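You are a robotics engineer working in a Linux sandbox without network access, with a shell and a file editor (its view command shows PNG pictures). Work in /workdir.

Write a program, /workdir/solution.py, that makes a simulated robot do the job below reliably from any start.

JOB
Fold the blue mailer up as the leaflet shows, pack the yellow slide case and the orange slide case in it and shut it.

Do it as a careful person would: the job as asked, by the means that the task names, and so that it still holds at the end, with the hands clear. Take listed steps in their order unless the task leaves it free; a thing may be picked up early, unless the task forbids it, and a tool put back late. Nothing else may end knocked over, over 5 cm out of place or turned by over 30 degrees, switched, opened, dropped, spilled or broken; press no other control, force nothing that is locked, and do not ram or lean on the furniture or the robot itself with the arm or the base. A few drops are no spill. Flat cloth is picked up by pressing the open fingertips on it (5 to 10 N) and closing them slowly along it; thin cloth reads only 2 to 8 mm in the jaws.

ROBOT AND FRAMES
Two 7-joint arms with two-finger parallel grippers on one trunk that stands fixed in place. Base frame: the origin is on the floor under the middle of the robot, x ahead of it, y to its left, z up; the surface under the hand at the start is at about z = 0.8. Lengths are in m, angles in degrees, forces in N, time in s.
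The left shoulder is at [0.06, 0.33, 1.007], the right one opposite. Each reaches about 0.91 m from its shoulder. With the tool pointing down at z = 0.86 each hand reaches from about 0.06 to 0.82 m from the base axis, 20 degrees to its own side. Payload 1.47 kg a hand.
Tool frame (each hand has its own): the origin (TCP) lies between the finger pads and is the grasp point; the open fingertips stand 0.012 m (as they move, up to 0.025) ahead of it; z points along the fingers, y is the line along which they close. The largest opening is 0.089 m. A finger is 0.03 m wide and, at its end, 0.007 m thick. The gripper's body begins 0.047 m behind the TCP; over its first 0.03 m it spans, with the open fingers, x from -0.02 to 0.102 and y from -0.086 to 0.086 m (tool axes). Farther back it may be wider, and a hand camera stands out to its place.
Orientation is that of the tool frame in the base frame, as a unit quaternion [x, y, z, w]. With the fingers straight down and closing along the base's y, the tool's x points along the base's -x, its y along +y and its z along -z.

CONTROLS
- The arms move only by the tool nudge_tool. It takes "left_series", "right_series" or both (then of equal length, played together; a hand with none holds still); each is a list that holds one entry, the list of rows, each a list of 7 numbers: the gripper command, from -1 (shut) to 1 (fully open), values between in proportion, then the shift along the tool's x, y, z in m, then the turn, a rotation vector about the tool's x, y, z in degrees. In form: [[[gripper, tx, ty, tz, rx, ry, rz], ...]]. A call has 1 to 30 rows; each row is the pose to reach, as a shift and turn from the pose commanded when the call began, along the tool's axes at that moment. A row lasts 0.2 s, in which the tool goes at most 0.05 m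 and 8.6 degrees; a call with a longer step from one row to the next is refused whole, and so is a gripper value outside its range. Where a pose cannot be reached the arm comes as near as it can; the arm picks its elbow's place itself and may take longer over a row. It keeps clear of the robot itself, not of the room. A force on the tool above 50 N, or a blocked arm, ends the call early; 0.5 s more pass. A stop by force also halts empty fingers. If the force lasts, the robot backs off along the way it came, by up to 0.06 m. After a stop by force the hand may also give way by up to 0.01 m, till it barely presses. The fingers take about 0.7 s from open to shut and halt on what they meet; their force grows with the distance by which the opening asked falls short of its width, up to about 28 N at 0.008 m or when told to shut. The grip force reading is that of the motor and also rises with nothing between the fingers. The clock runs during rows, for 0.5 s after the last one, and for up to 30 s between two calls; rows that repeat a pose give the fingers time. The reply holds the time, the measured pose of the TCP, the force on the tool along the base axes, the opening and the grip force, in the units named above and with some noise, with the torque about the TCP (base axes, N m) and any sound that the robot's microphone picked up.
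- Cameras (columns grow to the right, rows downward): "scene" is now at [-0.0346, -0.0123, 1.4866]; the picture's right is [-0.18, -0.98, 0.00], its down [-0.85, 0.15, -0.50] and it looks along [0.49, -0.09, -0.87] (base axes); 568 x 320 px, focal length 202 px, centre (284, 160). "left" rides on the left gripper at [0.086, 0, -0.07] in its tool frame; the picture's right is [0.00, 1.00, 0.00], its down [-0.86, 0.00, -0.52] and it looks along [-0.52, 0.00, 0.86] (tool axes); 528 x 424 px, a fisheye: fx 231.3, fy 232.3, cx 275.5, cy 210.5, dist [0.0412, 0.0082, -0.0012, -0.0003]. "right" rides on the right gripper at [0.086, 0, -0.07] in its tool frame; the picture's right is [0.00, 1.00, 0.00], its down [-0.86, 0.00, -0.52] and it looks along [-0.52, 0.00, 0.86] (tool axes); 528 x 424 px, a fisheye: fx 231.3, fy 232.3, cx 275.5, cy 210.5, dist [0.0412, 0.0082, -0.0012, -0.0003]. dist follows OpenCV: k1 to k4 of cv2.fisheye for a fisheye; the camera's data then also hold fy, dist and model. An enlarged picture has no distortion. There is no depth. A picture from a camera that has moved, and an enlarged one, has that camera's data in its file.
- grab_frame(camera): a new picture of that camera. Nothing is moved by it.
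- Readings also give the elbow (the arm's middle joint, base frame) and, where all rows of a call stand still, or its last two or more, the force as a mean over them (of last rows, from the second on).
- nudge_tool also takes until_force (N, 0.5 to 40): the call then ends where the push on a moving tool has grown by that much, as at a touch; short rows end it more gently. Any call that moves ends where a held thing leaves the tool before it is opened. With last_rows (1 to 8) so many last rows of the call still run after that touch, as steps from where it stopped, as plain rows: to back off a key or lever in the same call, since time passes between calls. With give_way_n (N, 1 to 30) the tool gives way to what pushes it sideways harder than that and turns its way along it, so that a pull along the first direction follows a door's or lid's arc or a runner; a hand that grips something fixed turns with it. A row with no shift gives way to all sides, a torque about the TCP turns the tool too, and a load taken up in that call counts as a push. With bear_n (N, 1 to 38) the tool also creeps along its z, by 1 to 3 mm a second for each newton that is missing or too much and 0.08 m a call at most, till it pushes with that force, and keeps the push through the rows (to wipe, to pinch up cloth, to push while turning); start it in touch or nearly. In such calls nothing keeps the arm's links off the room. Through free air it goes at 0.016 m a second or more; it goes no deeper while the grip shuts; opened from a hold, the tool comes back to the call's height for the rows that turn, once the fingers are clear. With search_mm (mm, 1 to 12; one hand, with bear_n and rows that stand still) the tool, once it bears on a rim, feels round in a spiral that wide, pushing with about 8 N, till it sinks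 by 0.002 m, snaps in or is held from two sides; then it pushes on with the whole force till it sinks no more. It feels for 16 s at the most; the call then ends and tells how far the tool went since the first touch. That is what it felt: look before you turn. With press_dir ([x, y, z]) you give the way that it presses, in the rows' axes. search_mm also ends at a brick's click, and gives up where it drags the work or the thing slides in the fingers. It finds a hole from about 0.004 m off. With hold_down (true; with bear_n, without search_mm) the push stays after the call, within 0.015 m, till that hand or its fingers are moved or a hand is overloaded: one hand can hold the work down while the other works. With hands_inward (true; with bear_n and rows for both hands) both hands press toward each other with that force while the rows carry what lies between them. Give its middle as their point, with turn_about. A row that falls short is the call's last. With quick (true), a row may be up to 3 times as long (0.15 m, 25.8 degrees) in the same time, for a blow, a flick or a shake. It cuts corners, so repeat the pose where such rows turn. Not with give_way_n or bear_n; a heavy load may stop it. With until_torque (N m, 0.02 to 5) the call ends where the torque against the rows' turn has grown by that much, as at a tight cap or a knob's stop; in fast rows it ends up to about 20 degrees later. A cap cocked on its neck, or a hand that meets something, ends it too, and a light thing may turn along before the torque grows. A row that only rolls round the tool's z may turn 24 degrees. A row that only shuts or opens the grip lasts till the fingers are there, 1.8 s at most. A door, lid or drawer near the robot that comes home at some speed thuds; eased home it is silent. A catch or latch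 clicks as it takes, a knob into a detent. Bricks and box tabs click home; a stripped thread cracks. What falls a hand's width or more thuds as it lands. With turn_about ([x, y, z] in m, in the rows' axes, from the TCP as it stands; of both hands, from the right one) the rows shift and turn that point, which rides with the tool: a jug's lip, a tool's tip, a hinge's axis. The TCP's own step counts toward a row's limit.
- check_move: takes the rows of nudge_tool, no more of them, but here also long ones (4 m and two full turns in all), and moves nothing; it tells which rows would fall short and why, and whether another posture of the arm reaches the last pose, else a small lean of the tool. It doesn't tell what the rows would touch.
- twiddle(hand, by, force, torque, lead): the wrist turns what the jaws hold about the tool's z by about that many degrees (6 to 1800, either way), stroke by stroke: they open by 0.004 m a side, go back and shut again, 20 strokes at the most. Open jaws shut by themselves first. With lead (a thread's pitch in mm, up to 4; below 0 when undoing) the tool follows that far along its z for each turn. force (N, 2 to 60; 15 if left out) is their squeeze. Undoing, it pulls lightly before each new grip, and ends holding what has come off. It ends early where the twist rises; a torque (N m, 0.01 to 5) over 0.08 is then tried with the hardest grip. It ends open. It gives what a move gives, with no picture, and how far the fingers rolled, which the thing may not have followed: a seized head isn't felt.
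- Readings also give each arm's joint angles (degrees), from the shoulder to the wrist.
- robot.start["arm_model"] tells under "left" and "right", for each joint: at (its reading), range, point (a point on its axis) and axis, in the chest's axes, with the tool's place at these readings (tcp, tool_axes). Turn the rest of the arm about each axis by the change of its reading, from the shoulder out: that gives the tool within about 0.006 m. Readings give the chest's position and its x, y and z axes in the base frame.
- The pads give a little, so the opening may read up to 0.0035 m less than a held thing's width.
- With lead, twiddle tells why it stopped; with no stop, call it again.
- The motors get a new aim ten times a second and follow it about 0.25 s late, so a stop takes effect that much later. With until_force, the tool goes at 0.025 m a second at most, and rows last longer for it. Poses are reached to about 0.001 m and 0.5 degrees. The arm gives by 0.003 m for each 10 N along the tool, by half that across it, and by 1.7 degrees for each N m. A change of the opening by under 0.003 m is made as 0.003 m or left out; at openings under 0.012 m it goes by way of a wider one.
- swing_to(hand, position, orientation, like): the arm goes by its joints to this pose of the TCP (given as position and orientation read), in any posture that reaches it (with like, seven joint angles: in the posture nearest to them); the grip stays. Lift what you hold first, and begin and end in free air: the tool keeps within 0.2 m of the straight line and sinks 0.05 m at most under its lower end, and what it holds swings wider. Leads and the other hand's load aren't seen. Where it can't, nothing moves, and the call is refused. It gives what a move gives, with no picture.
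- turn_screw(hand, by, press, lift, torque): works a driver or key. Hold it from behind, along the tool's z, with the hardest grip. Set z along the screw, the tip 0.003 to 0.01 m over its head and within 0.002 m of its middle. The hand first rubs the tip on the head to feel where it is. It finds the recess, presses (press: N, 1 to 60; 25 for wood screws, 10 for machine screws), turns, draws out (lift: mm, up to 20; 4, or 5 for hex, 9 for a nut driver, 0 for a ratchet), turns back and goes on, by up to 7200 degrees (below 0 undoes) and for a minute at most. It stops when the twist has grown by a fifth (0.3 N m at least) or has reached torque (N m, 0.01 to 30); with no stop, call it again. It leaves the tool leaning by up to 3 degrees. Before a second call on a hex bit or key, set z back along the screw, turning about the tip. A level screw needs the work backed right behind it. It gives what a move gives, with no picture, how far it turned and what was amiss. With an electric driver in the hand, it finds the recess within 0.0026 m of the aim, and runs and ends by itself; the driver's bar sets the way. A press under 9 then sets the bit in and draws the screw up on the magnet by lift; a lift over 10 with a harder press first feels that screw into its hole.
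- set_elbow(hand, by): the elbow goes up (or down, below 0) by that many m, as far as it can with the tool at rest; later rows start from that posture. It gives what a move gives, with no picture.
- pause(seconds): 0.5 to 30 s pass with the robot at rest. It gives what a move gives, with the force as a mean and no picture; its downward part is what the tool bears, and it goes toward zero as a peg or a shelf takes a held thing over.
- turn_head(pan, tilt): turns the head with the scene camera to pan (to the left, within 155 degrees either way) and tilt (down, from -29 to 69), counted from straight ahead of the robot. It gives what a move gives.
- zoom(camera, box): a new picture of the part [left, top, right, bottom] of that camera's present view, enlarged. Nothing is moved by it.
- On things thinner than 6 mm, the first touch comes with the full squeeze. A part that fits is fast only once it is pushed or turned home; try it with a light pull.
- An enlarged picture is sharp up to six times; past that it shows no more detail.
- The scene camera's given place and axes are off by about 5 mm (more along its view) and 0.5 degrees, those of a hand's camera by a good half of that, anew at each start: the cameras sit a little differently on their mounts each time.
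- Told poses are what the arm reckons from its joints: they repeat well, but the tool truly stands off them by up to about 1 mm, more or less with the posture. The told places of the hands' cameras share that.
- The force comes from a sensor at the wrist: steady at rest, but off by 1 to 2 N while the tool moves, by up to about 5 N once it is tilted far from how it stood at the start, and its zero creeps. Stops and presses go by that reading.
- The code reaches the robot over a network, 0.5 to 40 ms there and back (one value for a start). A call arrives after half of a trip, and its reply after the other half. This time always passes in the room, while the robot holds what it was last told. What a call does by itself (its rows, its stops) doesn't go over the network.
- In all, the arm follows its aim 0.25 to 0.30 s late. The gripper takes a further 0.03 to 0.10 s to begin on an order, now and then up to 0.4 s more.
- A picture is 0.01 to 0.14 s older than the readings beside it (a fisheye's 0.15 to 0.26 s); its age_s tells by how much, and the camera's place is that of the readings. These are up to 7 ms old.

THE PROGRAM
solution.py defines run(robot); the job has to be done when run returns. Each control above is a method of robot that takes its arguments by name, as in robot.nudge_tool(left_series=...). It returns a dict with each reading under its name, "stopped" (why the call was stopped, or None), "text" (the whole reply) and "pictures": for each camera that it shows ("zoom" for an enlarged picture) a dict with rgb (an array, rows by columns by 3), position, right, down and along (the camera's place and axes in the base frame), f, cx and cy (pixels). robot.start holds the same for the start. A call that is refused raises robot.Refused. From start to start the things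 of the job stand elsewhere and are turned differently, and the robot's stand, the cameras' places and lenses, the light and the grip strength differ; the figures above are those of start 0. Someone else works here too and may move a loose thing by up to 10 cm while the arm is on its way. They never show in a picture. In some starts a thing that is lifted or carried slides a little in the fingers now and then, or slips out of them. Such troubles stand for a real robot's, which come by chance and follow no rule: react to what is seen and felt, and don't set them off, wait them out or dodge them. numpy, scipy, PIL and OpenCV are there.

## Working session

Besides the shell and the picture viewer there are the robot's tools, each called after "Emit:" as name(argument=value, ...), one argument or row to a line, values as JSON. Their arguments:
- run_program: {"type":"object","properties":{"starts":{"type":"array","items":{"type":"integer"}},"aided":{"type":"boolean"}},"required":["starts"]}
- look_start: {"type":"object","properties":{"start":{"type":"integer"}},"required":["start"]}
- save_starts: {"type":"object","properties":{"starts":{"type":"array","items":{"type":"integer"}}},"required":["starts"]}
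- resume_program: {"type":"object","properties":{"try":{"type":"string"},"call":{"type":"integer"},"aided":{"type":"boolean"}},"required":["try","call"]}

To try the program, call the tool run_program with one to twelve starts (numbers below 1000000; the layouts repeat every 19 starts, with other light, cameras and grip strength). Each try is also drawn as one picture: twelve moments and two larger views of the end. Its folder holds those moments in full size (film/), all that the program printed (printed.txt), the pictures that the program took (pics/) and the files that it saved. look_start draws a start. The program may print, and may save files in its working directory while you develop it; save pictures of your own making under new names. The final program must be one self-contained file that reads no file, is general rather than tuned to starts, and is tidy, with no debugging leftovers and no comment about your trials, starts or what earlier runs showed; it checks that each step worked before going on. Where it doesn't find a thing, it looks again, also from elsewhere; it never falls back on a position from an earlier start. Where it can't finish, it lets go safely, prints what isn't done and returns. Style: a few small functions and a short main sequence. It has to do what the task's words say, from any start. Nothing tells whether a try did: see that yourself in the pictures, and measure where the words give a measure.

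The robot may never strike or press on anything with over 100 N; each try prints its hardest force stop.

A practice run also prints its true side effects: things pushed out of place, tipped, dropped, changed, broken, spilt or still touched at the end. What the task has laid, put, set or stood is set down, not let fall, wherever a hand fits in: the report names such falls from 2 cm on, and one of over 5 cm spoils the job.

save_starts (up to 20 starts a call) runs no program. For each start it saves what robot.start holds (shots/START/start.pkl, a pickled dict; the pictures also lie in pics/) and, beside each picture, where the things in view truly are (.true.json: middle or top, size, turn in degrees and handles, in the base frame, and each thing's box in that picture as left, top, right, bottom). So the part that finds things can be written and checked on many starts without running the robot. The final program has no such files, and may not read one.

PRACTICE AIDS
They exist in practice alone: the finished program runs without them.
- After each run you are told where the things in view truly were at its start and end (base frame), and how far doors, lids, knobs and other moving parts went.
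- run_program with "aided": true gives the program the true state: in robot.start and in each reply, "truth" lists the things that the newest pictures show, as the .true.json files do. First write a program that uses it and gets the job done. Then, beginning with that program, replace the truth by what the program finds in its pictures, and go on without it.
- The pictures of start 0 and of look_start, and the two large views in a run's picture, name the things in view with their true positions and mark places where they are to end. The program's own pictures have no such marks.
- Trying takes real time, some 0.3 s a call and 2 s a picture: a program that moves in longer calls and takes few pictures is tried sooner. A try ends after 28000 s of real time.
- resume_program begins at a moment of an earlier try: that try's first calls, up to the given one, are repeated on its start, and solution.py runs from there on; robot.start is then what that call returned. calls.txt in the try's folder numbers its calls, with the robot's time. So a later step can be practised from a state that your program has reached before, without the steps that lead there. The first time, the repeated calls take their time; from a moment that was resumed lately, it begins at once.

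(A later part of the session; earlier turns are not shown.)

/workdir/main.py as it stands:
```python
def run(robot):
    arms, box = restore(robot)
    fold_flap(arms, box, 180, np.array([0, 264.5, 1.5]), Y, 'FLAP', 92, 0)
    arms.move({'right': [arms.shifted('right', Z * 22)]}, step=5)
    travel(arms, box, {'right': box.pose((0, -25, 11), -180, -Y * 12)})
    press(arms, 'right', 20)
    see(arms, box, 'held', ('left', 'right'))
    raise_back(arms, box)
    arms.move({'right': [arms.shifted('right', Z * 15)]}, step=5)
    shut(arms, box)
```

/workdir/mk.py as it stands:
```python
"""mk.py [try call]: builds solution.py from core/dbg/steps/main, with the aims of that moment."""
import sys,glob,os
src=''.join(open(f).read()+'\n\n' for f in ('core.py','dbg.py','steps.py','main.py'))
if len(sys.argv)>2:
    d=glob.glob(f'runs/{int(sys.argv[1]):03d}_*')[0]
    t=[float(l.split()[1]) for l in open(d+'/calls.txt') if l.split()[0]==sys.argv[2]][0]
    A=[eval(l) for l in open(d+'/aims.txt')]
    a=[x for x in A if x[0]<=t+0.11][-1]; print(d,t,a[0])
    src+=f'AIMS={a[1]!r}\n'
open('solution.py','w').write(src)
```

```bash
cd /workdir && wc -l core.py dbg.py steps.py main.py mk.py && cat core.py
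```

```text
  120 core.py
   43 dbg.py
  234 steps.py
   10 main.py
   10 mk.py
  417 total
import re

import numpy as np
from scipy.spatial.transform import Rotation as Rot

X, Y, Z = np.eye(3)
OTHER = {'left': 'right', 'right': 'left'}


def turn(axis, degrees):
    return Rot.from_rotvec(np.radians(degrees) * np.asarray(axis, float))


def wrap(degrees, period=360):
    return (degrees + period / 2) % period - period / 2


def attitude(yaw, lean):
    """Fingers down, turned by yaw, with the wrist leant toward the vector lean (degrees)."""
    return turn(np.cross(Z, lean), 1) * turn(Z, yaw) * turn(Y, 180)


def tip_length(gap):
    return np.sqrt(55.0 ** 2 - (gap / 2 - 8) ** 2) - 29.4


def pose(point, yaw, lean=(0, 0, 0), gap=0.0, pad=None):
    """Hand pose with the fingertips' middle at point, or the inner face of the finger on side pad."""
    R = attitude(yaw, lean)
    tcp = point - tip_length(gap) * R.apply(Z)
    if pad is not None:
        tcp = tcp - gap / 2 * np.sign(R.apply(Y) @ pad) * R.apply(Y)
    return np.r_[tcp, yaw, lean, gap]


class Arms:
    def __init__(self, robot):
        self.robot, self.reply = robot, robot.start
        self.aim = {h: np.r_[self.position(h), 0, 0, 0, 0, self.gap(h)] for h in OTHER}

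    def position(self, hand):
        return 1000 * np.array(self.reply[hand + '_position'])

    def gap(self, hand):
        return 1000 * self.reply[hand + '_finger_gap']

    def force(self, hand):
        return np.array(self.reply[hand + '_force'])

    def rows(self, hand, poses):
        start = self.aim[hand]
        back = attitude(start[3], start[4:7]).inv()
        return [[float(v) for v in (np.clip(p[7] / 44.5 - 1, -1, 1), *back.apply(p[:3] - start[:3]) / 1000,
                                    *(back * attitude(p[3], p[4:7])).as_rotvec(degrees=True))] for p in poses]

    def measured(self, hand):
        """The pose that the hand has reached, in the form of an aim."""
        R = Rot.from_quat(self.reply[hand + '_orientation'])
        up = -R.apply(Z)
        lean = np.r_[up[:2], 0] * np.degrees(1 / np.sinc(np.arccos(min(up[2], 1)) / np.pi))
        yaw = (attitude(0, lean).inv() * R).as_rotvec(degrees=True)[2]
        old = self.aim[hand]
        return np.r_[self.position(hand), old[3] + wrap(-yaw - old[3]), lean, old[7]]

    def plan(self, ways, step):
        """Rows of equal number for the hands that lead through their waypoints."""
        now, path = dict(self.aim), {h: [] for h in ways}
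        for i in range(max(map(len, ways.values()))):
            goal = {h: way[min(i, len(way) - 1)] for h, way in ways.items()}
            size = max(max(np.linalg.norm(c[:3]) / step, (abs(c[3]) + np.linalg.norm(c[4:7])) / 8.4)
                       for c in (goal[h] - now[h] for h in ways))
            for h in ways:
                path[h] += list(np.linspace(now[h], goal[h], max(1, int(size + 0.999)) + 1)[1:])
            now = goal
        return path

    def move(self, ways, step=40.0, rest=0, **options):
        """Leads the hands through their waypoints; tells whether they got there without a force stop."""
        path = {h: p + p[-1:] * rest for h, p in self.plan(ways, step).items()}
        while any(path.values()):
            part = {h: p[:24] for h, p in path.items()}
            self.reply = self.robot.nudge_tool(
                **{h + '_series': [self.rows(h, p)] for h, p in part.items()}, **options)
            stop = self.reply['stopped']
            if stop:
                print('STOP', stop[:150])
                row = re.search(r'row (\d+)', stop)
                row = int(row[1]) if row else 1
                others = {h: [self.aim[h]] for h in OTHER if h not in path}
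                self.aim.update({h: p[row - 1] for h, p in part.items()})
                self.aim = {h: self.measured(h) for h in OTHER}
                if 'left the tool' not in stop:
                    self.move(others, step) if others else None
                    return False
                path = self.plan({**others, **{h: p[min(row, len(p) - 1):] for h, p in path.items()}}, step)
            else:
                self.aim.update({h: p[-1] for h, p in part.items()})
                path = {h: p[24:] for h, p in path.items()}
        return True

    def shifted(self, hand, by):
        return self.aim[hand] + np.r_[by, np.zeros(5)]

    def raised(self, hand, height):
        return self.shifted(hand, Z * max(0, height - self.aim[hand][2]))


class Box:
    def __init__(self):
        self.origin, self.yaw, self.angles = np.array([0, 0, 815.0]), 0.0, {}

    def way(self, v):
        return turn(Z, self.yaw).apply(v)

    def at(self, *p):
        return self.origin + self.way(np.ravel(p).astype(float))

    def pose(self, p, yaw, lean=(0, 0, 0), gap=0.0, pad=None):
        return pose(self.at(p), yaw + self.yaw, self.way(lean), gap, None if pad is None else self.way(pad))
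```

```bash
cd /workdir && cat dbg.py steps.py main.py mk.py cam.py mont.py
```

```text
SHORT={'right side':'RS','left side':'LS','right back ear':'RBe','left back ear':'LBe','right front ear':'RFe','left front ear':'LFe','front wall':'FW','wall top':'WT','inner wall':'IW','back wall':'BW','lid':'LID','right lid wing':'RW','left lid wing':'LW','lid flap':'FLAP'}
def truth(rep):
    t=rep['truth']; t=t['things'] if isinstance(t,dict) else t
    return {a['name']:a for a in t}
_last={}
def see(arms,box,tag='',cams=('left',),rep=None):
    T={}
    if rep: T=truth(rep)
    else:
        for c in cams: T.update(truth(arms.robot.grab_frame(camera=c)))
    m=T.get('blue mailer')
    if m:
        box.origin[:2]=1000*np.array(m['centre'][:2]); box.yaw=m['yaw']
        P=[(y,T['blue mailer '+k]['pivot']) for k,y in (('front wall',-76.5),('back wall',76.5)) if 'blue mailer '+k in T]
        if len(P)==2: box.yaw=(box.yaw+np.degrees(np.arctan2(P[0][1][0]-P[1][1][0],P[1][1][1]-P[0][1][1])))/2
    new={v:T['blue mailer '+k]['now'] for k,v in SHORT.items() if 'blue mailer '+k in T}
    ch=' '.join(f'{k}={v:.0f}' for k,v in new.items() if abs(v-_last.get(k,0))>0.9)
    _last.update({k:v for k,v in new.items() if abs(v-_last.get(k,0))>0.9}); box.angles.update(new)
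    P=(box.origin[:2].round().tolist(),round(box.yaw)); P,_last['P']=('' if P==_last.get('P') else P),P
    print(f"   # {tag}",P,('tilt%d'%m['tilt'] if m and m['tilt'] else ''),ch)
    return T
def show(arms,tag,*hands):
    print(tag,*[f"{h[0]} e=%.1f,%.1f,%.1f F=%.1f,%.1f,%.1f"%(*(arms.position(h)-arms.aim[h][:3]),*arms.force(h)) for h in hands or OTHER])
def resume(arms,left,right):
    for h,y in (('left',left),('right',right)):
        R=Rot.from_quat(arms.reply[h+'_orientation']); up=-R.apply(Z); a=np.degrees(np.arccos(np.clip(up[2],-1,1)))
        lean=np.r_[up[:2],0]/max(1e-9,np.linalg.norm(up[:2]))*a
        x=(turn(np.cross(Z,lean),-1)*R).apply(X); yaw=np.degrees(np.arctan2(-x[1],-x[0])); yaw+=360*round((y-yaw)/360)
        arms.aim[h]=np.r_[arms.position(h),yaw,lean,arms.gap(h)]
_move=Arms.move
def _logged(self,*a,**k):
    ok=_move(self,*a,**k)
    with open('aims.txt','a') as f: f.write(repr((self.reply['t'],{h:self.aim[h].tolist() for h in OTHER}))+'\n')
    t=self.reply['text']
    for line in t.split('\n'):
        if line.split(':')[0] not in ('t','chest position','chest axes','head pan, tilt') and not line.startswith(('left','right','truth')): print('TEXT',line[:150])
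    return ok
Arms.move=_logged
def restore(robot):
    arms,box=Arms(robot),Box()
    arms.aim={h:np.array(v) for h,v in AIMS.items()}
    see(arms,box,'resumed',('right','left'))
    return arms,box
SAFE = 110.0
OUTWARD = {'left': 270, 'right': -270}
AWAY = {'left': 180, 'right': -180}


def swing(flat, up, angle):
    """A panel's direction and its outer normal at a fold angle."""
    c, s = np.cos(np.radians(angle)), np.sin(np.radians(angle))
    return flat * c + up * s, flat * s - up * c


def travel(arms, box, goals):
    """Takes the hands up, across and down to their goals."""
    tops = {h: max(box.origin[2] + SAFE + 25, goal[2]) for h, goal in goals.items()}
    above = {h: np.r_[goal[:2], tops[h], goal[3:]] for h, goal in goals.items()}
    arms.move({h: [arms.raised(h, tops[h]), above[h]] for h in goals})
    for h in goals:
        error = arms.measured(h) - arms.aim[h]
        if np.linalg.norm(error[:3]) > 1.5 or np.linalg.norm(error[3:]) > 0.7:
            print('resync', h, error.round(1))
            arms.aim[h] = arms.measured(h)
    arms.move({h: [goal] for h, goal in goals.items()})


def hold_pose(box, hand, x, y, z):
    return box.pose((x, y, z + 3.5), AWAY[hand], (Y if hand == 'left' else -Y) * 35)


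def press(arms, hand, force=32.0):
    arms.move({hand: [arms.shifted(hand, -Z * (force / 3.2))]}, step=3)
    for _ in range(4):
        error = arms.force(hand) - force * Z
        if np.linalg.norm(error) < 3:
            break
        arms.move({hand: [arms.shifted(hand, error * (0.4, 0.3, 0.35))]}, step=3)
    show(arms, 'press', hand)


def pry(arms, box, hand, yaw, hinge, flat, length, top=45, force=14):
    """Presses a pad on a flat panel's edge and bends the panel up, so that its edge stays off the board."""
    def at(angle, inward, below=0.0):
        d, n = swing(flat, Z, angle)
        return box.pose(hinge + (length - inward) * d + 1.5 * n - below * Z, yaw, flat * 5, 45, flat)
    travel(arms, box, {hand: at(0, -6, -8)})
    for attempt in range(4):
        push = force / 2.5
        arms.move({hand: [at(0, -6, 1), at(0, push, 1)]}, step=3)
        for _ in range(4):
            missing = force - arms.force(hand) @ box.way(flat)
            if missing < 1:
                break
            push += missing / 1.6
            arms.move({hand: [at(0, push, 1)]}, step=3)
        arms.move({hand: [at(a, push) for a in np.linspace(4, top, 7)]})
        show(arms, f'pried {push:.1f}', hand); see(arms, box, '', (hand,))
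        held = arms.force(hand) @ box.way(flat) > 3
        arms.move({hand: [at(top, push) + np.r_[box.way(flat) * 10, np.zeros(5)], at(top / 2, -6), at(0, -6, -6)]}, step=8)
        see(arms, box, 'set', (hand,))
        if held:
            return
    raise RuntimeError


def lift(arms, box, hand, yaw, flat, edges, lean):
    """Takes a raised edge on the pad, from the board upward, and leads it along the points edges."""
    def at(edge, inward):
        point = edge - flat * inward
        point[2] = max(edge[2] - 9, 6 * np.sin(np.radians(lean)) + 0.5)
        return box.pose(point, yaw, flat * lean, 45, flat)
    inward = 3 + 8 * np.tan(np.radians(lean))
    arms.move({hand: [at(edges[0], -4)] + [at(e, inward) for e in edges]}, step=8)
    show(arms, 'lifted', hand); see(arms, box, '', (hand,))


def inner_edge(wall, knee):
    return (0, -76.5, 1.5) + 48 * swing(-Y, Z, wall)[0] + 47.5 * swing(-Y, Z, wall + knee)[0]


def sweep(box, yaw, hinge, flat, length, angle):
    """Hand pose in which the outer finger holds a panel at angle, near its edge."""
    d, n = swing(flat, Z, angle)
    edge = hinge + length * d + 1.5 * n
    lean = np.interp(angle, (80, 150), (5, 25))
    if angle < 84:
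        point = edge - 8 * Z - flat * np.interp(angle, (50, 84), (3, 0))
        point[2] = max(point[2], 1.5)
    else:
        point = edge - 8 * d + n * 6 * max(0, np.sin(np.radians(angle + lean - 180)))
    return box.pose(point, yaw, flat * lean, 45, flat)


def fold_flap(arms, box, yaw, hinge, flat, name, over, dwell):
    hand, length = 'left', 36.5
    pry(arms, box, hand, yaw, hinge, flat, length, 50)
    arms.move({hand: [sweep(box, yaw, hinge, flat, length, a) for a in np.linspace(12, over, int(over / 9))]}, step=10)
    note(arms, box, 'over', hand)
    if dwell:
        arms.robot.pause(seconds=dwell)
    arms.move({hand: [sweep(box, yaw, hinge, flat, length, a) for a in np.linspace(over - 10, over * 0.4, 6)]})
    arms.move({hand: [arms.raised(hand, box.origin[2] + SAFE)]})
    see(arms, box, 'flap', ('left', 'right'))


def fold_side(arms, box, sx):
    hand, yaw, flat = 'left', 270, sx * X
    hinge = np.array([sx * 76.5, 30, 1.5])
    pry(arms, box, hand, yaw, hinge, flat, 45, 14)
    see(arms, box, 'pried')
    arms.move({hand: [sweep(box, yaw, hinge, flat, 45, a) for a in range(15, 151, 9)]})
    angle = 150
    while np.linalg.norm(arms.force(hand)) < 12.5 and angle < 180:
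        angle += 4
        arms.move({hand: [sweep(box, yaw, hinge, flat, 45, angle)]})
    show(arms, f'over {angle}', hand)
    see(arms, box, 'over')
    arms.robot.pause(seconds=15)
    arms.move({hand: [sweep(box, yaw, hinge, flat, 45, a) for a in np.linspace(angle, 60, 7)]})
    arms.move({hand: [arms.raised(hand, box.origin[2] + SAFE)]})
    see(arms, box, 'side', ('left', 'right'))
    assert box.angles['RS' if sx > 0 else 'LS'] > 60


def fold_ear(arms, box, hand, sx, sy, top=158):
    hinge = np.array([sx * 77.5, sy * 74, 10])
    def at(angle):
        d, n = swing(sy * Y, -sx * X, angle)
        reach = max(15 * abs(n[1]) + 6 * abs(n[0]), 8 * abs(n[1]) + 12.5 * abs(n[0]))
        return box.pose(hinge + (32 if sy > 0 else 36) * d + (1.5 + reach) * n, OUTWARD[hand])
    travel(arms, box, {hand: at(-40)})
    arms.move({hand: [at(a) for a in np.linspace(-30, top, 16)]})
    show(arms, 'ear', hand)
    see(arms, box, 'ear over', (hand,))
    arms.robot.pause(seconds=4)
    arms.move({hand: [at(a) for a in np.linspace(top - 15, 60, 5)] + [at(60) + np.r_[0, 0, 60, np.zeros(5)]]})
    see(arms, box, 'ear', (hand,))
    assert box.angles.get(('R' if sx > 0 else 'L') + ('Be' if sy > 0 else 'Fe'), 90) > 50


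def roll_pose(box, wall, angle, along, gap, lean):
    """Hand astride the front wall, its inner finger on the inner wall, which is rolled over by angle."""
    d, n = swing(-Y, Z, wall + angle)
    knee = (0, -76.5, 1.5) + 45 * swing(-Y, Z, wall)[0] + 6.5 * swing(-Y, Z, wall + angle * 0.5)[0]
    across, up = swing(Y, Z, lean)[0], swing(Y, Z, lean + 90)[0]
    reach = max(0, -6 * across @ n, -(12.5 * across + 8 * up) @ n)
    point = knee + along * d + (1.5 + reach) * n
    if gap is None:
        gap = (point[1] + 78) / across[1]
    return box.pose(point, -180, -Y * lean, gap, Y)


def note(arms, box, tag, hand):
    show(arms, tag, hand); see(arms, box, "", (hand, OTHER[hand]))
    t = arms.reply['text']
    if 'sound' in t or 'click' in t or 'heard' in t: print(t[-150:])


def roll_front(arms, box):
    hand, yaw = 'right', -180
    pry(arms, box, hand, yaw, np.array([0, -121.5, 1.5]), -Y, 50.5, 50)
    lift(arms, box, hand, yaw, -Y, [inner_edge(*a) for a in ((0, 10), (4, 17), (9, 22), (16, 27), (25, 30), (35, 34), (45, 37), (55, 38))], 22)
    arms.move({hand: [box.pose((0, y, z), yaw, -Y * 22, 45, -Y) for y, z in ((-150, 60), (-165, 90))]}, step=15)
    arms.move({hand: [box.pose((0, -175, 80), yaw, -Y * 35), box.pose((0, -170, 12), yaw, -Y * 35)]}, step=15)
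    arms.move({hand: [box.pose((0, y, z), yaw, -Y * 35) for y, z in ((-125, 14), (-105, 28), (-85, 38), (-83, 60))]}, step=8)
    note(arms, box, 'wall', hand)
    for y, z, lean in ((-75, 66, 25), (-66, 64, 12), (-66, 57, 0), (-69, 51, 0), (-69, 46, 0), (-69, 42, 0)):
        arms.move({hand: [box.pose((0, y, z), yaw, -Y * lean)]}, step=4)
        note(arms, box, f'top {y} {z}', hand)
    arms.robot.pause(seconds=5)
    arms.move({hand: [box.pose((0, -66, 56), yaw)]}, step=4)
    for a, r, gap, lean in ((65, 20, 0, 25), (65, 28, 45, 25), (90, 28, None, 25), (110, 28, None, 20), (130, 28, None, 12), (150, 28, None, 5), (165, 28, None, 0), (180, 28, None, 0), (187, 28, None, 0)):
        arms.move({hand: [roll_pose(box, 90, a, r, gap, lean)]}, step=4, rest=1)
        note(arms, box, f'roll {a} gap {arms.gap(hand):.1f}/{arms.aim[hand][7]:.1f} {arms.reply["right_grip_force"]}', hand)
        if np.linalg.norm(arms.force(hand)) > 30 or box.angles['FW'] < 30: break
    arms.robot.zoom(camera='left', box=[350, 150, 500, 320])


def brace_pose(box):
    return box.pose((0, -77, 55), -180, -Y * 45)


def behind(box, radius, angle, lean=45):
    return box.pose((0, 76.5, 1.5) + radius * swing(Y, Z, angle)[0], 180, Y * lean)


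def raise_back(arms, box):
    hand = 'left'
    travel(arms, box, {hand: behind(box, 240, 2)})
    for part in (((212, 1.5), (205, 10), (190, 22)), ((170, 35), (130, 55)), ((90, 70), (60, 78)), ((40, 78),)):
        arms.move({hand: [behind(box, *p) for p in part]}, step=12)
        note(arms, box, f'back {part[-1]}', hand)
    arms.robot.pause(seconds=5)
    arms.move({hand: [box.pose((0, y, 35), 180, Y * 45) for y in (150, 260)]}, step=25)
    note(arms, box, 'back', hand)


def lid_pose(box, opening, along, gap=None, lean=45):
    """The left hand astride the lid's hinge, its upper finger on the lid, which stands open by opening."""
    d, n = swing(Y, Z, 180 - opening)
    across, up = swing(-Y, Z, lean)[0], swing(-Y, Z, lean + 90)[0]
    reach = max(0, -6 * across @ n, -(12.5 * across + 8 * up) @ n)
    point = (0, 76.5, 47) + along * d + (1.5 + reach) * n
    if gap is None:
        gap = (point[1] - 78) / across[1]
    return box.pose(point, 180, Y * lean, gap, -Y)


def shut(arms, box):
    travel(arms, box, {'right': brace_pose(box)})
    press(arms, 'right', 20)
    see(arms, box, 'held', ('left', 'right'))
    arms.move({'left': [box.pose((0, 150, 45), 180, Y * 45), lid_pose(box, 90, 30, 0), lid_pose(box, 75, 55, 0)]}, step=15)
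    note(arms, box, 'up', 'left')
    for p in ((55, 55, 40), (40, 55, 75), (25, 55, None)):
        arms.move({'left': [lid_pose(box, *p)]}, step=6, rest=2)
        note(arms, box, f'lid {p}', 'left')
    arms.move({'right': [box.pose((0, y, z), -180, -Y * 45) for y, z in ((-85, 60), (-115, 80), (-110, 105))]}, step=10)
    note(arms, box, 'ready', 'right')
    for y, z in ((-85, 100), (-72, 85), (-65, 78)):
        arms.move({'right': [box.pose((0, y, z), -180, -Y * 45)]}, step=5)
        note(arms, box, f'tuck {y}', 'right')
    for e, along, y, z in ((18, 50, -69, 64), (12, 46, -72, 58), (6, 42, -72, 58)):
        arms.move({'right': [box.pose((0, y, z), -180, -Y * 45)], 'left': [lid_pose(box, e, along)]}, step=4, rest=1)
        show(arms, f'down {e}'); see(arms, box, '', ('left', 'right'))
    arms.move({'right': [box.pose((0, y, z), -180, -Y * l) for y, z, l in ((-85, 62, 45), (-80, 85, 35), (-52, 80, 25), (-52, 58, 25))]}, step=8)
    note(arms, box, 'top', 'right')
    arms.move({'right': [box.pose((0, -52, 47), -180, -Y * 25)]}, step=3)
    show(arms, 'pressed'); see(arms, box, '', ('left', 'right'))
    arms.robot.pause(seconds=10)
    arms.move({'left': [arms.shifted('left', box.way((0, 40, 40)))]}, step=5)
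    note(arms, box, 'left off', 'right')
    arms.move({'right': [arms.shifted('right', Z * 60)]}, step=4)
    note(arms, box, 'free', 'right')
    arms.robot.pause(seconds=20)
    note(arms, box, '20 s', 'right')
def run(robot):
    arms, box = restore(robot)
    fold_flap(arms, box, 180, np.array([0, 264.5, 1.5]), Y, 'FLAP', 92, 0)
    arms.move({'right': [arms.shifted('right', Z * 22)]}, step=5)
    travel(arms, box, {'right': box.pose((0, -25, 11), -180, -Y * 12)})
    press(arms, 'right', 20)
    see(arms, box, 'held', ('left', 'right'))
    raise_back(arms, box)
    arms.move({'right': [arms.shifted('right', Z * 15)]}, step=5)
    shut(arms, box)
"""mk.py [try call]: builds solution.py from core/dbg/steps/main, with the aims of that moment."""
import sys,glob,os
src=''.join(open(f).read()+'\n\n' for f in ('core.py','dbg.py','steps.py','main.py'))
if len(sys.argv)>2:
    d=glob.glob(f'runs/{int(sys.argv[1]):03d}_*')[0]
    t=[float(l.split()[1]) for l in open(d+'/calls.txt') if l.split()[0]==sys.argv[2]][0]
    A=[eval(l) for l in open(d+'/aims.txt')]
    a=[x for x in A if x[0]<=t+0.11][-1]; print(d,t,a[0])
    src+=f'AIMS={a[1]!r}\n'
open('solution.py','w').write(src)
import numpy as np, cv2, json
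from PIL import Image
def load(f):
    p=json.load(open(f.replace('.png','.json')))
    for k in ['position','right','down','along']: p[k]=np.array(p[k])
    p['rgb']=np.array(Image.open(f).convert('RGB'))
    return p
def project(p,P):
    d=np.asarray(P,float)-p['position']
    x,y,z=d@p['right'],d@p['down'],d@p['along']
    if p.get('model')=='fisheye':
        r=np.hypot(x,y)+1e-12; th=np.arctan2(r,z); k=p['dist']
        td=th*(1+k[0]*th**2+k[1]*th**4+k[2]*th**6+k[3]*th**8)
        return np.stack([p['cx']+p['f']*td*x/r,p['cy']+p['fy']*td*y/r],-1)
    return np.stack([p['cx']+p['f']*x/z,p['cy']+p.get('fy',p['f'])*y/z],-1)
def rect(p,x0,x1,y0,y1,z,res):
    xs=np.arange(x1,x0,-res); ys=np.arange(y1,y0,-res)
    X,Y=np.meshgrid(xs,ys,indexing='ij')
    uv=project(p,np.stack([X,Y,np.full_like(X,z)],-1)).astype(np.float32)-0.5
    return cv2.remap(p['rgb'],uv[...,0],uv[...,1],cv2.INTER_CUBIC)
import sys
from PIL import Image
def mont(files,out,cols=2,scale=1.0):
    ims=[Image.open(f).convert('RGB') for f in files]
    ims=[m.resize((int(m.width*scale),int(m.height*scale)),Image.LANCZOS) for m in ims]
    w=max(m.width for m in ims);h=max(m.height for m in ims)
    rows=(len(ims)+cols-1)//cols
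    W=Image.new('RGB',(w*cols,h*rows))
    for i,m in enumerate(ims): W.paste(m,((i%cols)*w,(i//cols)*h))
    W.save(out)
if __name__=='__main__':
    mont(sys.argv[4:],sys.argv[1],int(sys.argv[2]),float(sys.argv[3]))
```

```bash
cd /workdir && ls runs/ && ls runs/029_start0 runs/029_start0/film runs/029_start0/pics | head -80 && cat runs/029_start0/printed.txt | head -80 && cat runs/029_start0/calls.txt | sed -n '225,300p'
```

```text
002_start1
003_start0
004_start0
005_start0
006_start0
007_start0
008_start0
009_start0
010_start0
011_start0
012_start0
013_start0
014_start0
015_start0
016_start0
017_start0
018_start0
019_start0
020_start0
021_start0
022_start0
023_start0
024_start0
025_start0
026_start0
027_start0
028_start0
029_start0
runs/029_start0:
aims.txt
calls.txt
film
film.png
pics
printed.txt
solution.py

runs/029_start0/film:
00_282s.png
01_298s.png
02_298s.png
03_316s.png
04_333s.png
05_333s.png
06_353s.png
07_353s.png
08_375s.png
09_402s.png
10_402s.png
11_402s.png

runs/029_start0/pics:
266_right.json
266_right.png
267_left.json
267_left.png
273_left.json
273_left.png
275_left.json
275_left.png
277_left.json
277_left.png
278_right.json
278_right.png
282_left.json
282_left.png
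283_right.json
283_right.png
292_left.json
292_left.png
293_right.json
293_right.png
298_left.json
298_left.png
299_right.json
299_right.png
301_left.json
301_left.png
302_right.json
302_right.png
304_left.json
304_left.png
305_right.json
305_right.png
307_left.json
307_left.png
308_right.json
308_right.png
311_left.json
311_left.png
312_right.json
312_right.png
322_left.json
322_left.png
323_right.json
323_right.png
325_left.json
325_left.png
326_right.json
326_right.png
328_left.json
328_left.png
329_right.json
329_right.png
331_left.json
331_left.png
332_right.json
332_right.png
   # resumed ([324.0, 21.0], 0)  RS=89 LS=89 RBe=90 LBe=90 WT=81 IW=98 RW=102 LW=99
resync left [-0.8 -0.7  4.3  0.1  1.4  0.   0.   0. ]
pried 7.1 l e=0.2,4.1,1.8 F=-1.5,10.4,5.1
   #    FLAP=44
   # set   FLAP=18
over l e=-0.4,0.7,0.1 F=-0.4,2.8,0.0
   #    FLAP=88
   # flap   FLAP=42
resync right [ 0.5 -1.2 -0.9  0.   0.5 -0.1  0.   0. ]
press r e=3.6,4.1,11.6 F=-1.5,-0.6,18.0
   # held ([322.0, 16.0], 0)  RFe=90 LFe=90 FW=89
back (190, 22) l e=0.5,2.3,1.2 F=0.1,4.6,1.5
   #    LID=14 FLAP=71
back (130, 55) l e=0.4,0.3,0.0 F=-0.2,0.0,0.1
   #  ([322.0, 14.0], -1)  
back (60, 78) l e=-0.2,0.5,0.4 F=0.0,0.1,0.2
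   #    
back (40, 78) l e=-0.2,0.6,0.6 F=0.0,-0.2,0.0
   #    
back l e=-0.1,0.5,0.4 F=-0.1,-0.5,0.1
   #  ([322.0, 15.0], -1)  LID=5 FLAP=44
press r e=0.1,0.7,0.9 F=0.7,0.7,-1.4
   # held ([322.0, 21.0], -1)  BW=-2 LID=8
up l e=0.5,0.9,0.2 F=-0.1,0.1,0.2
   #    LID=11
lid (55, 55, 40) l e=-0.1,0.5,-0.1 F=-0.1,0.1,-0.1
   #    
lid (40, 55, 75) l e=-0.1,1.0,0.2 F=0.0,0.1,0.0
   #    
lid (25, 55, None) l e=-0.1,0.7,-0.2 F=-0.1,-0.2,-0.1
   #    
ready r e=0.0,0.4,0.7 F=0.3,0.7,-1.7
   #    
tuck -85 r e=-0.3,0.2,1.2 F=0.4,0.9,-1.5
   #    
tuck -72 r e=0.1,0.4,0.7 F=0.4,0.7,-1.4
   #    
tuck -65 r e=-0.0,0.1,0.7 F=0.4,0.7,-1.7
   #    
down 18 l e=-0.1,0.3,0.1 F=-0.2,0.0,0.0 r e=0.3,0.4,1.5 F=0.4,0.9,-1.2
   #    
down 12 l e=-0.8,0.8,-0.1 F=-0.3,0.0,0.0 r e=-0.1,-0.0,1.1 F=0.4,0.6,-1.3
   #    
down 6 l e=-0.3,0.6,0.2 F=-0.2,-0.1,0.1 r e=-0.1,-0.0,1.2 F=0.2,0.6,-1.3
   #    
top r e=0.1,0.7,1.4 F=0.4,0.0,-0.7
   #    
pressed l e=-0.2,0.6,0.1 F=-0.1,-0.2,-0.2 r e=0.1,0.6,0.9 F=0.7,0.3,-0.7
   #    
left off r e=0.2,0.7,1.2 F=0.5,0.3,-0.9
   #    
free r e=0.4,0.5,1.3 F=0.4,0.1,-0.8
   #    
20 s r e=0.4,0.5,1.3 F=0.4,0.1,-0.8
   #    
225 273.9 s grab_frame
226 273.9 s grab_frame
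227 280.4 s pause
228 282.2 s nudge_tool
229 283.2 s nudge_tool
230 283.2 s grab_frame
231 283.3 s grab_frame
232 286.4 s nudge_tool
233 287.6 s nudge_tool
234 289.5 s nudge_tool
235 290.2 s nudge_tool
236 292.2 s nudge_tool
237 292.2 s grab_frame
238 293.9 s nudge_tool
239 293.9 s grab_frame
240 296.7 s nudge_tool
241 296.7 s grab_frame
242 296.7 s grab_frame
243 298.4 s nudge_tool
244 300.2 s nudge_tool
245 300.2 s grab_frame
246 300.2 s grab_frame
247 301.7 s nudge_tool
248 303.9 s nudge_tool
249 305.0 s nudge_tool
250 306.3 s nudge_tool
251 307.4 s nudge_tool
252 308.4 s nudge_tool
253 309.1 s nudge_tool
254 309.8 s nudge_tool
255 309.8 s grab_frame
256 309.8 s grab_frame
257 311.6 s nudge_tool
258 313.5 s nudge_tool
259 316.0 s nudge_tool
260 316.0 s grab_frame
261 316.0 s grab_frame
262 318.6 s nudge_tool
263 318.6 s grab_frame
264 318.6 s grab_frame
265 320.7 s nudge_tool
266 320.7 s grab_frame
267 320.8 s grab_frame
268 321.7 s nudge_tool
269 321.7 s grab_frame
270 321.7 s grab_frame
271 327.2 s pause
272 329.3 s nudge_tool
273 329.3 s grab_frame
274 329.4 s grab_frame
275 330.5 s nudge_tool
276 332.8 s nudge_tool
277 334.5 s nudge_tool
278 335.6 s nudge_tool
279 336.8 s nudge_tool
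280 337.9 s nudge_tool
281 339.1 s nudge_tool
282 340.2 s nudge_tool
283 340.2 s grab_frame
284 340.2 s grab_frame
285 344.3 s nudge_tool
286 344.3 s grab_frame
287 344.4 s grab_frame
288 346.1 s nudge_tool
289 346.1 s grab_frame
290 346.1 s grab_frame
291 348.1 s nudge_tool
292 348.1 s grab_frame
293 348.1 s grab_frame
294 349.6 s nudge_tool
295 349.6 s grab_frame
296 349.6 s grab_frame
297 352.6 s nudge_tool
298 352.6 s grab_frame
299 352.6 s grab_frame
300 354.4 s nudge_tool
```

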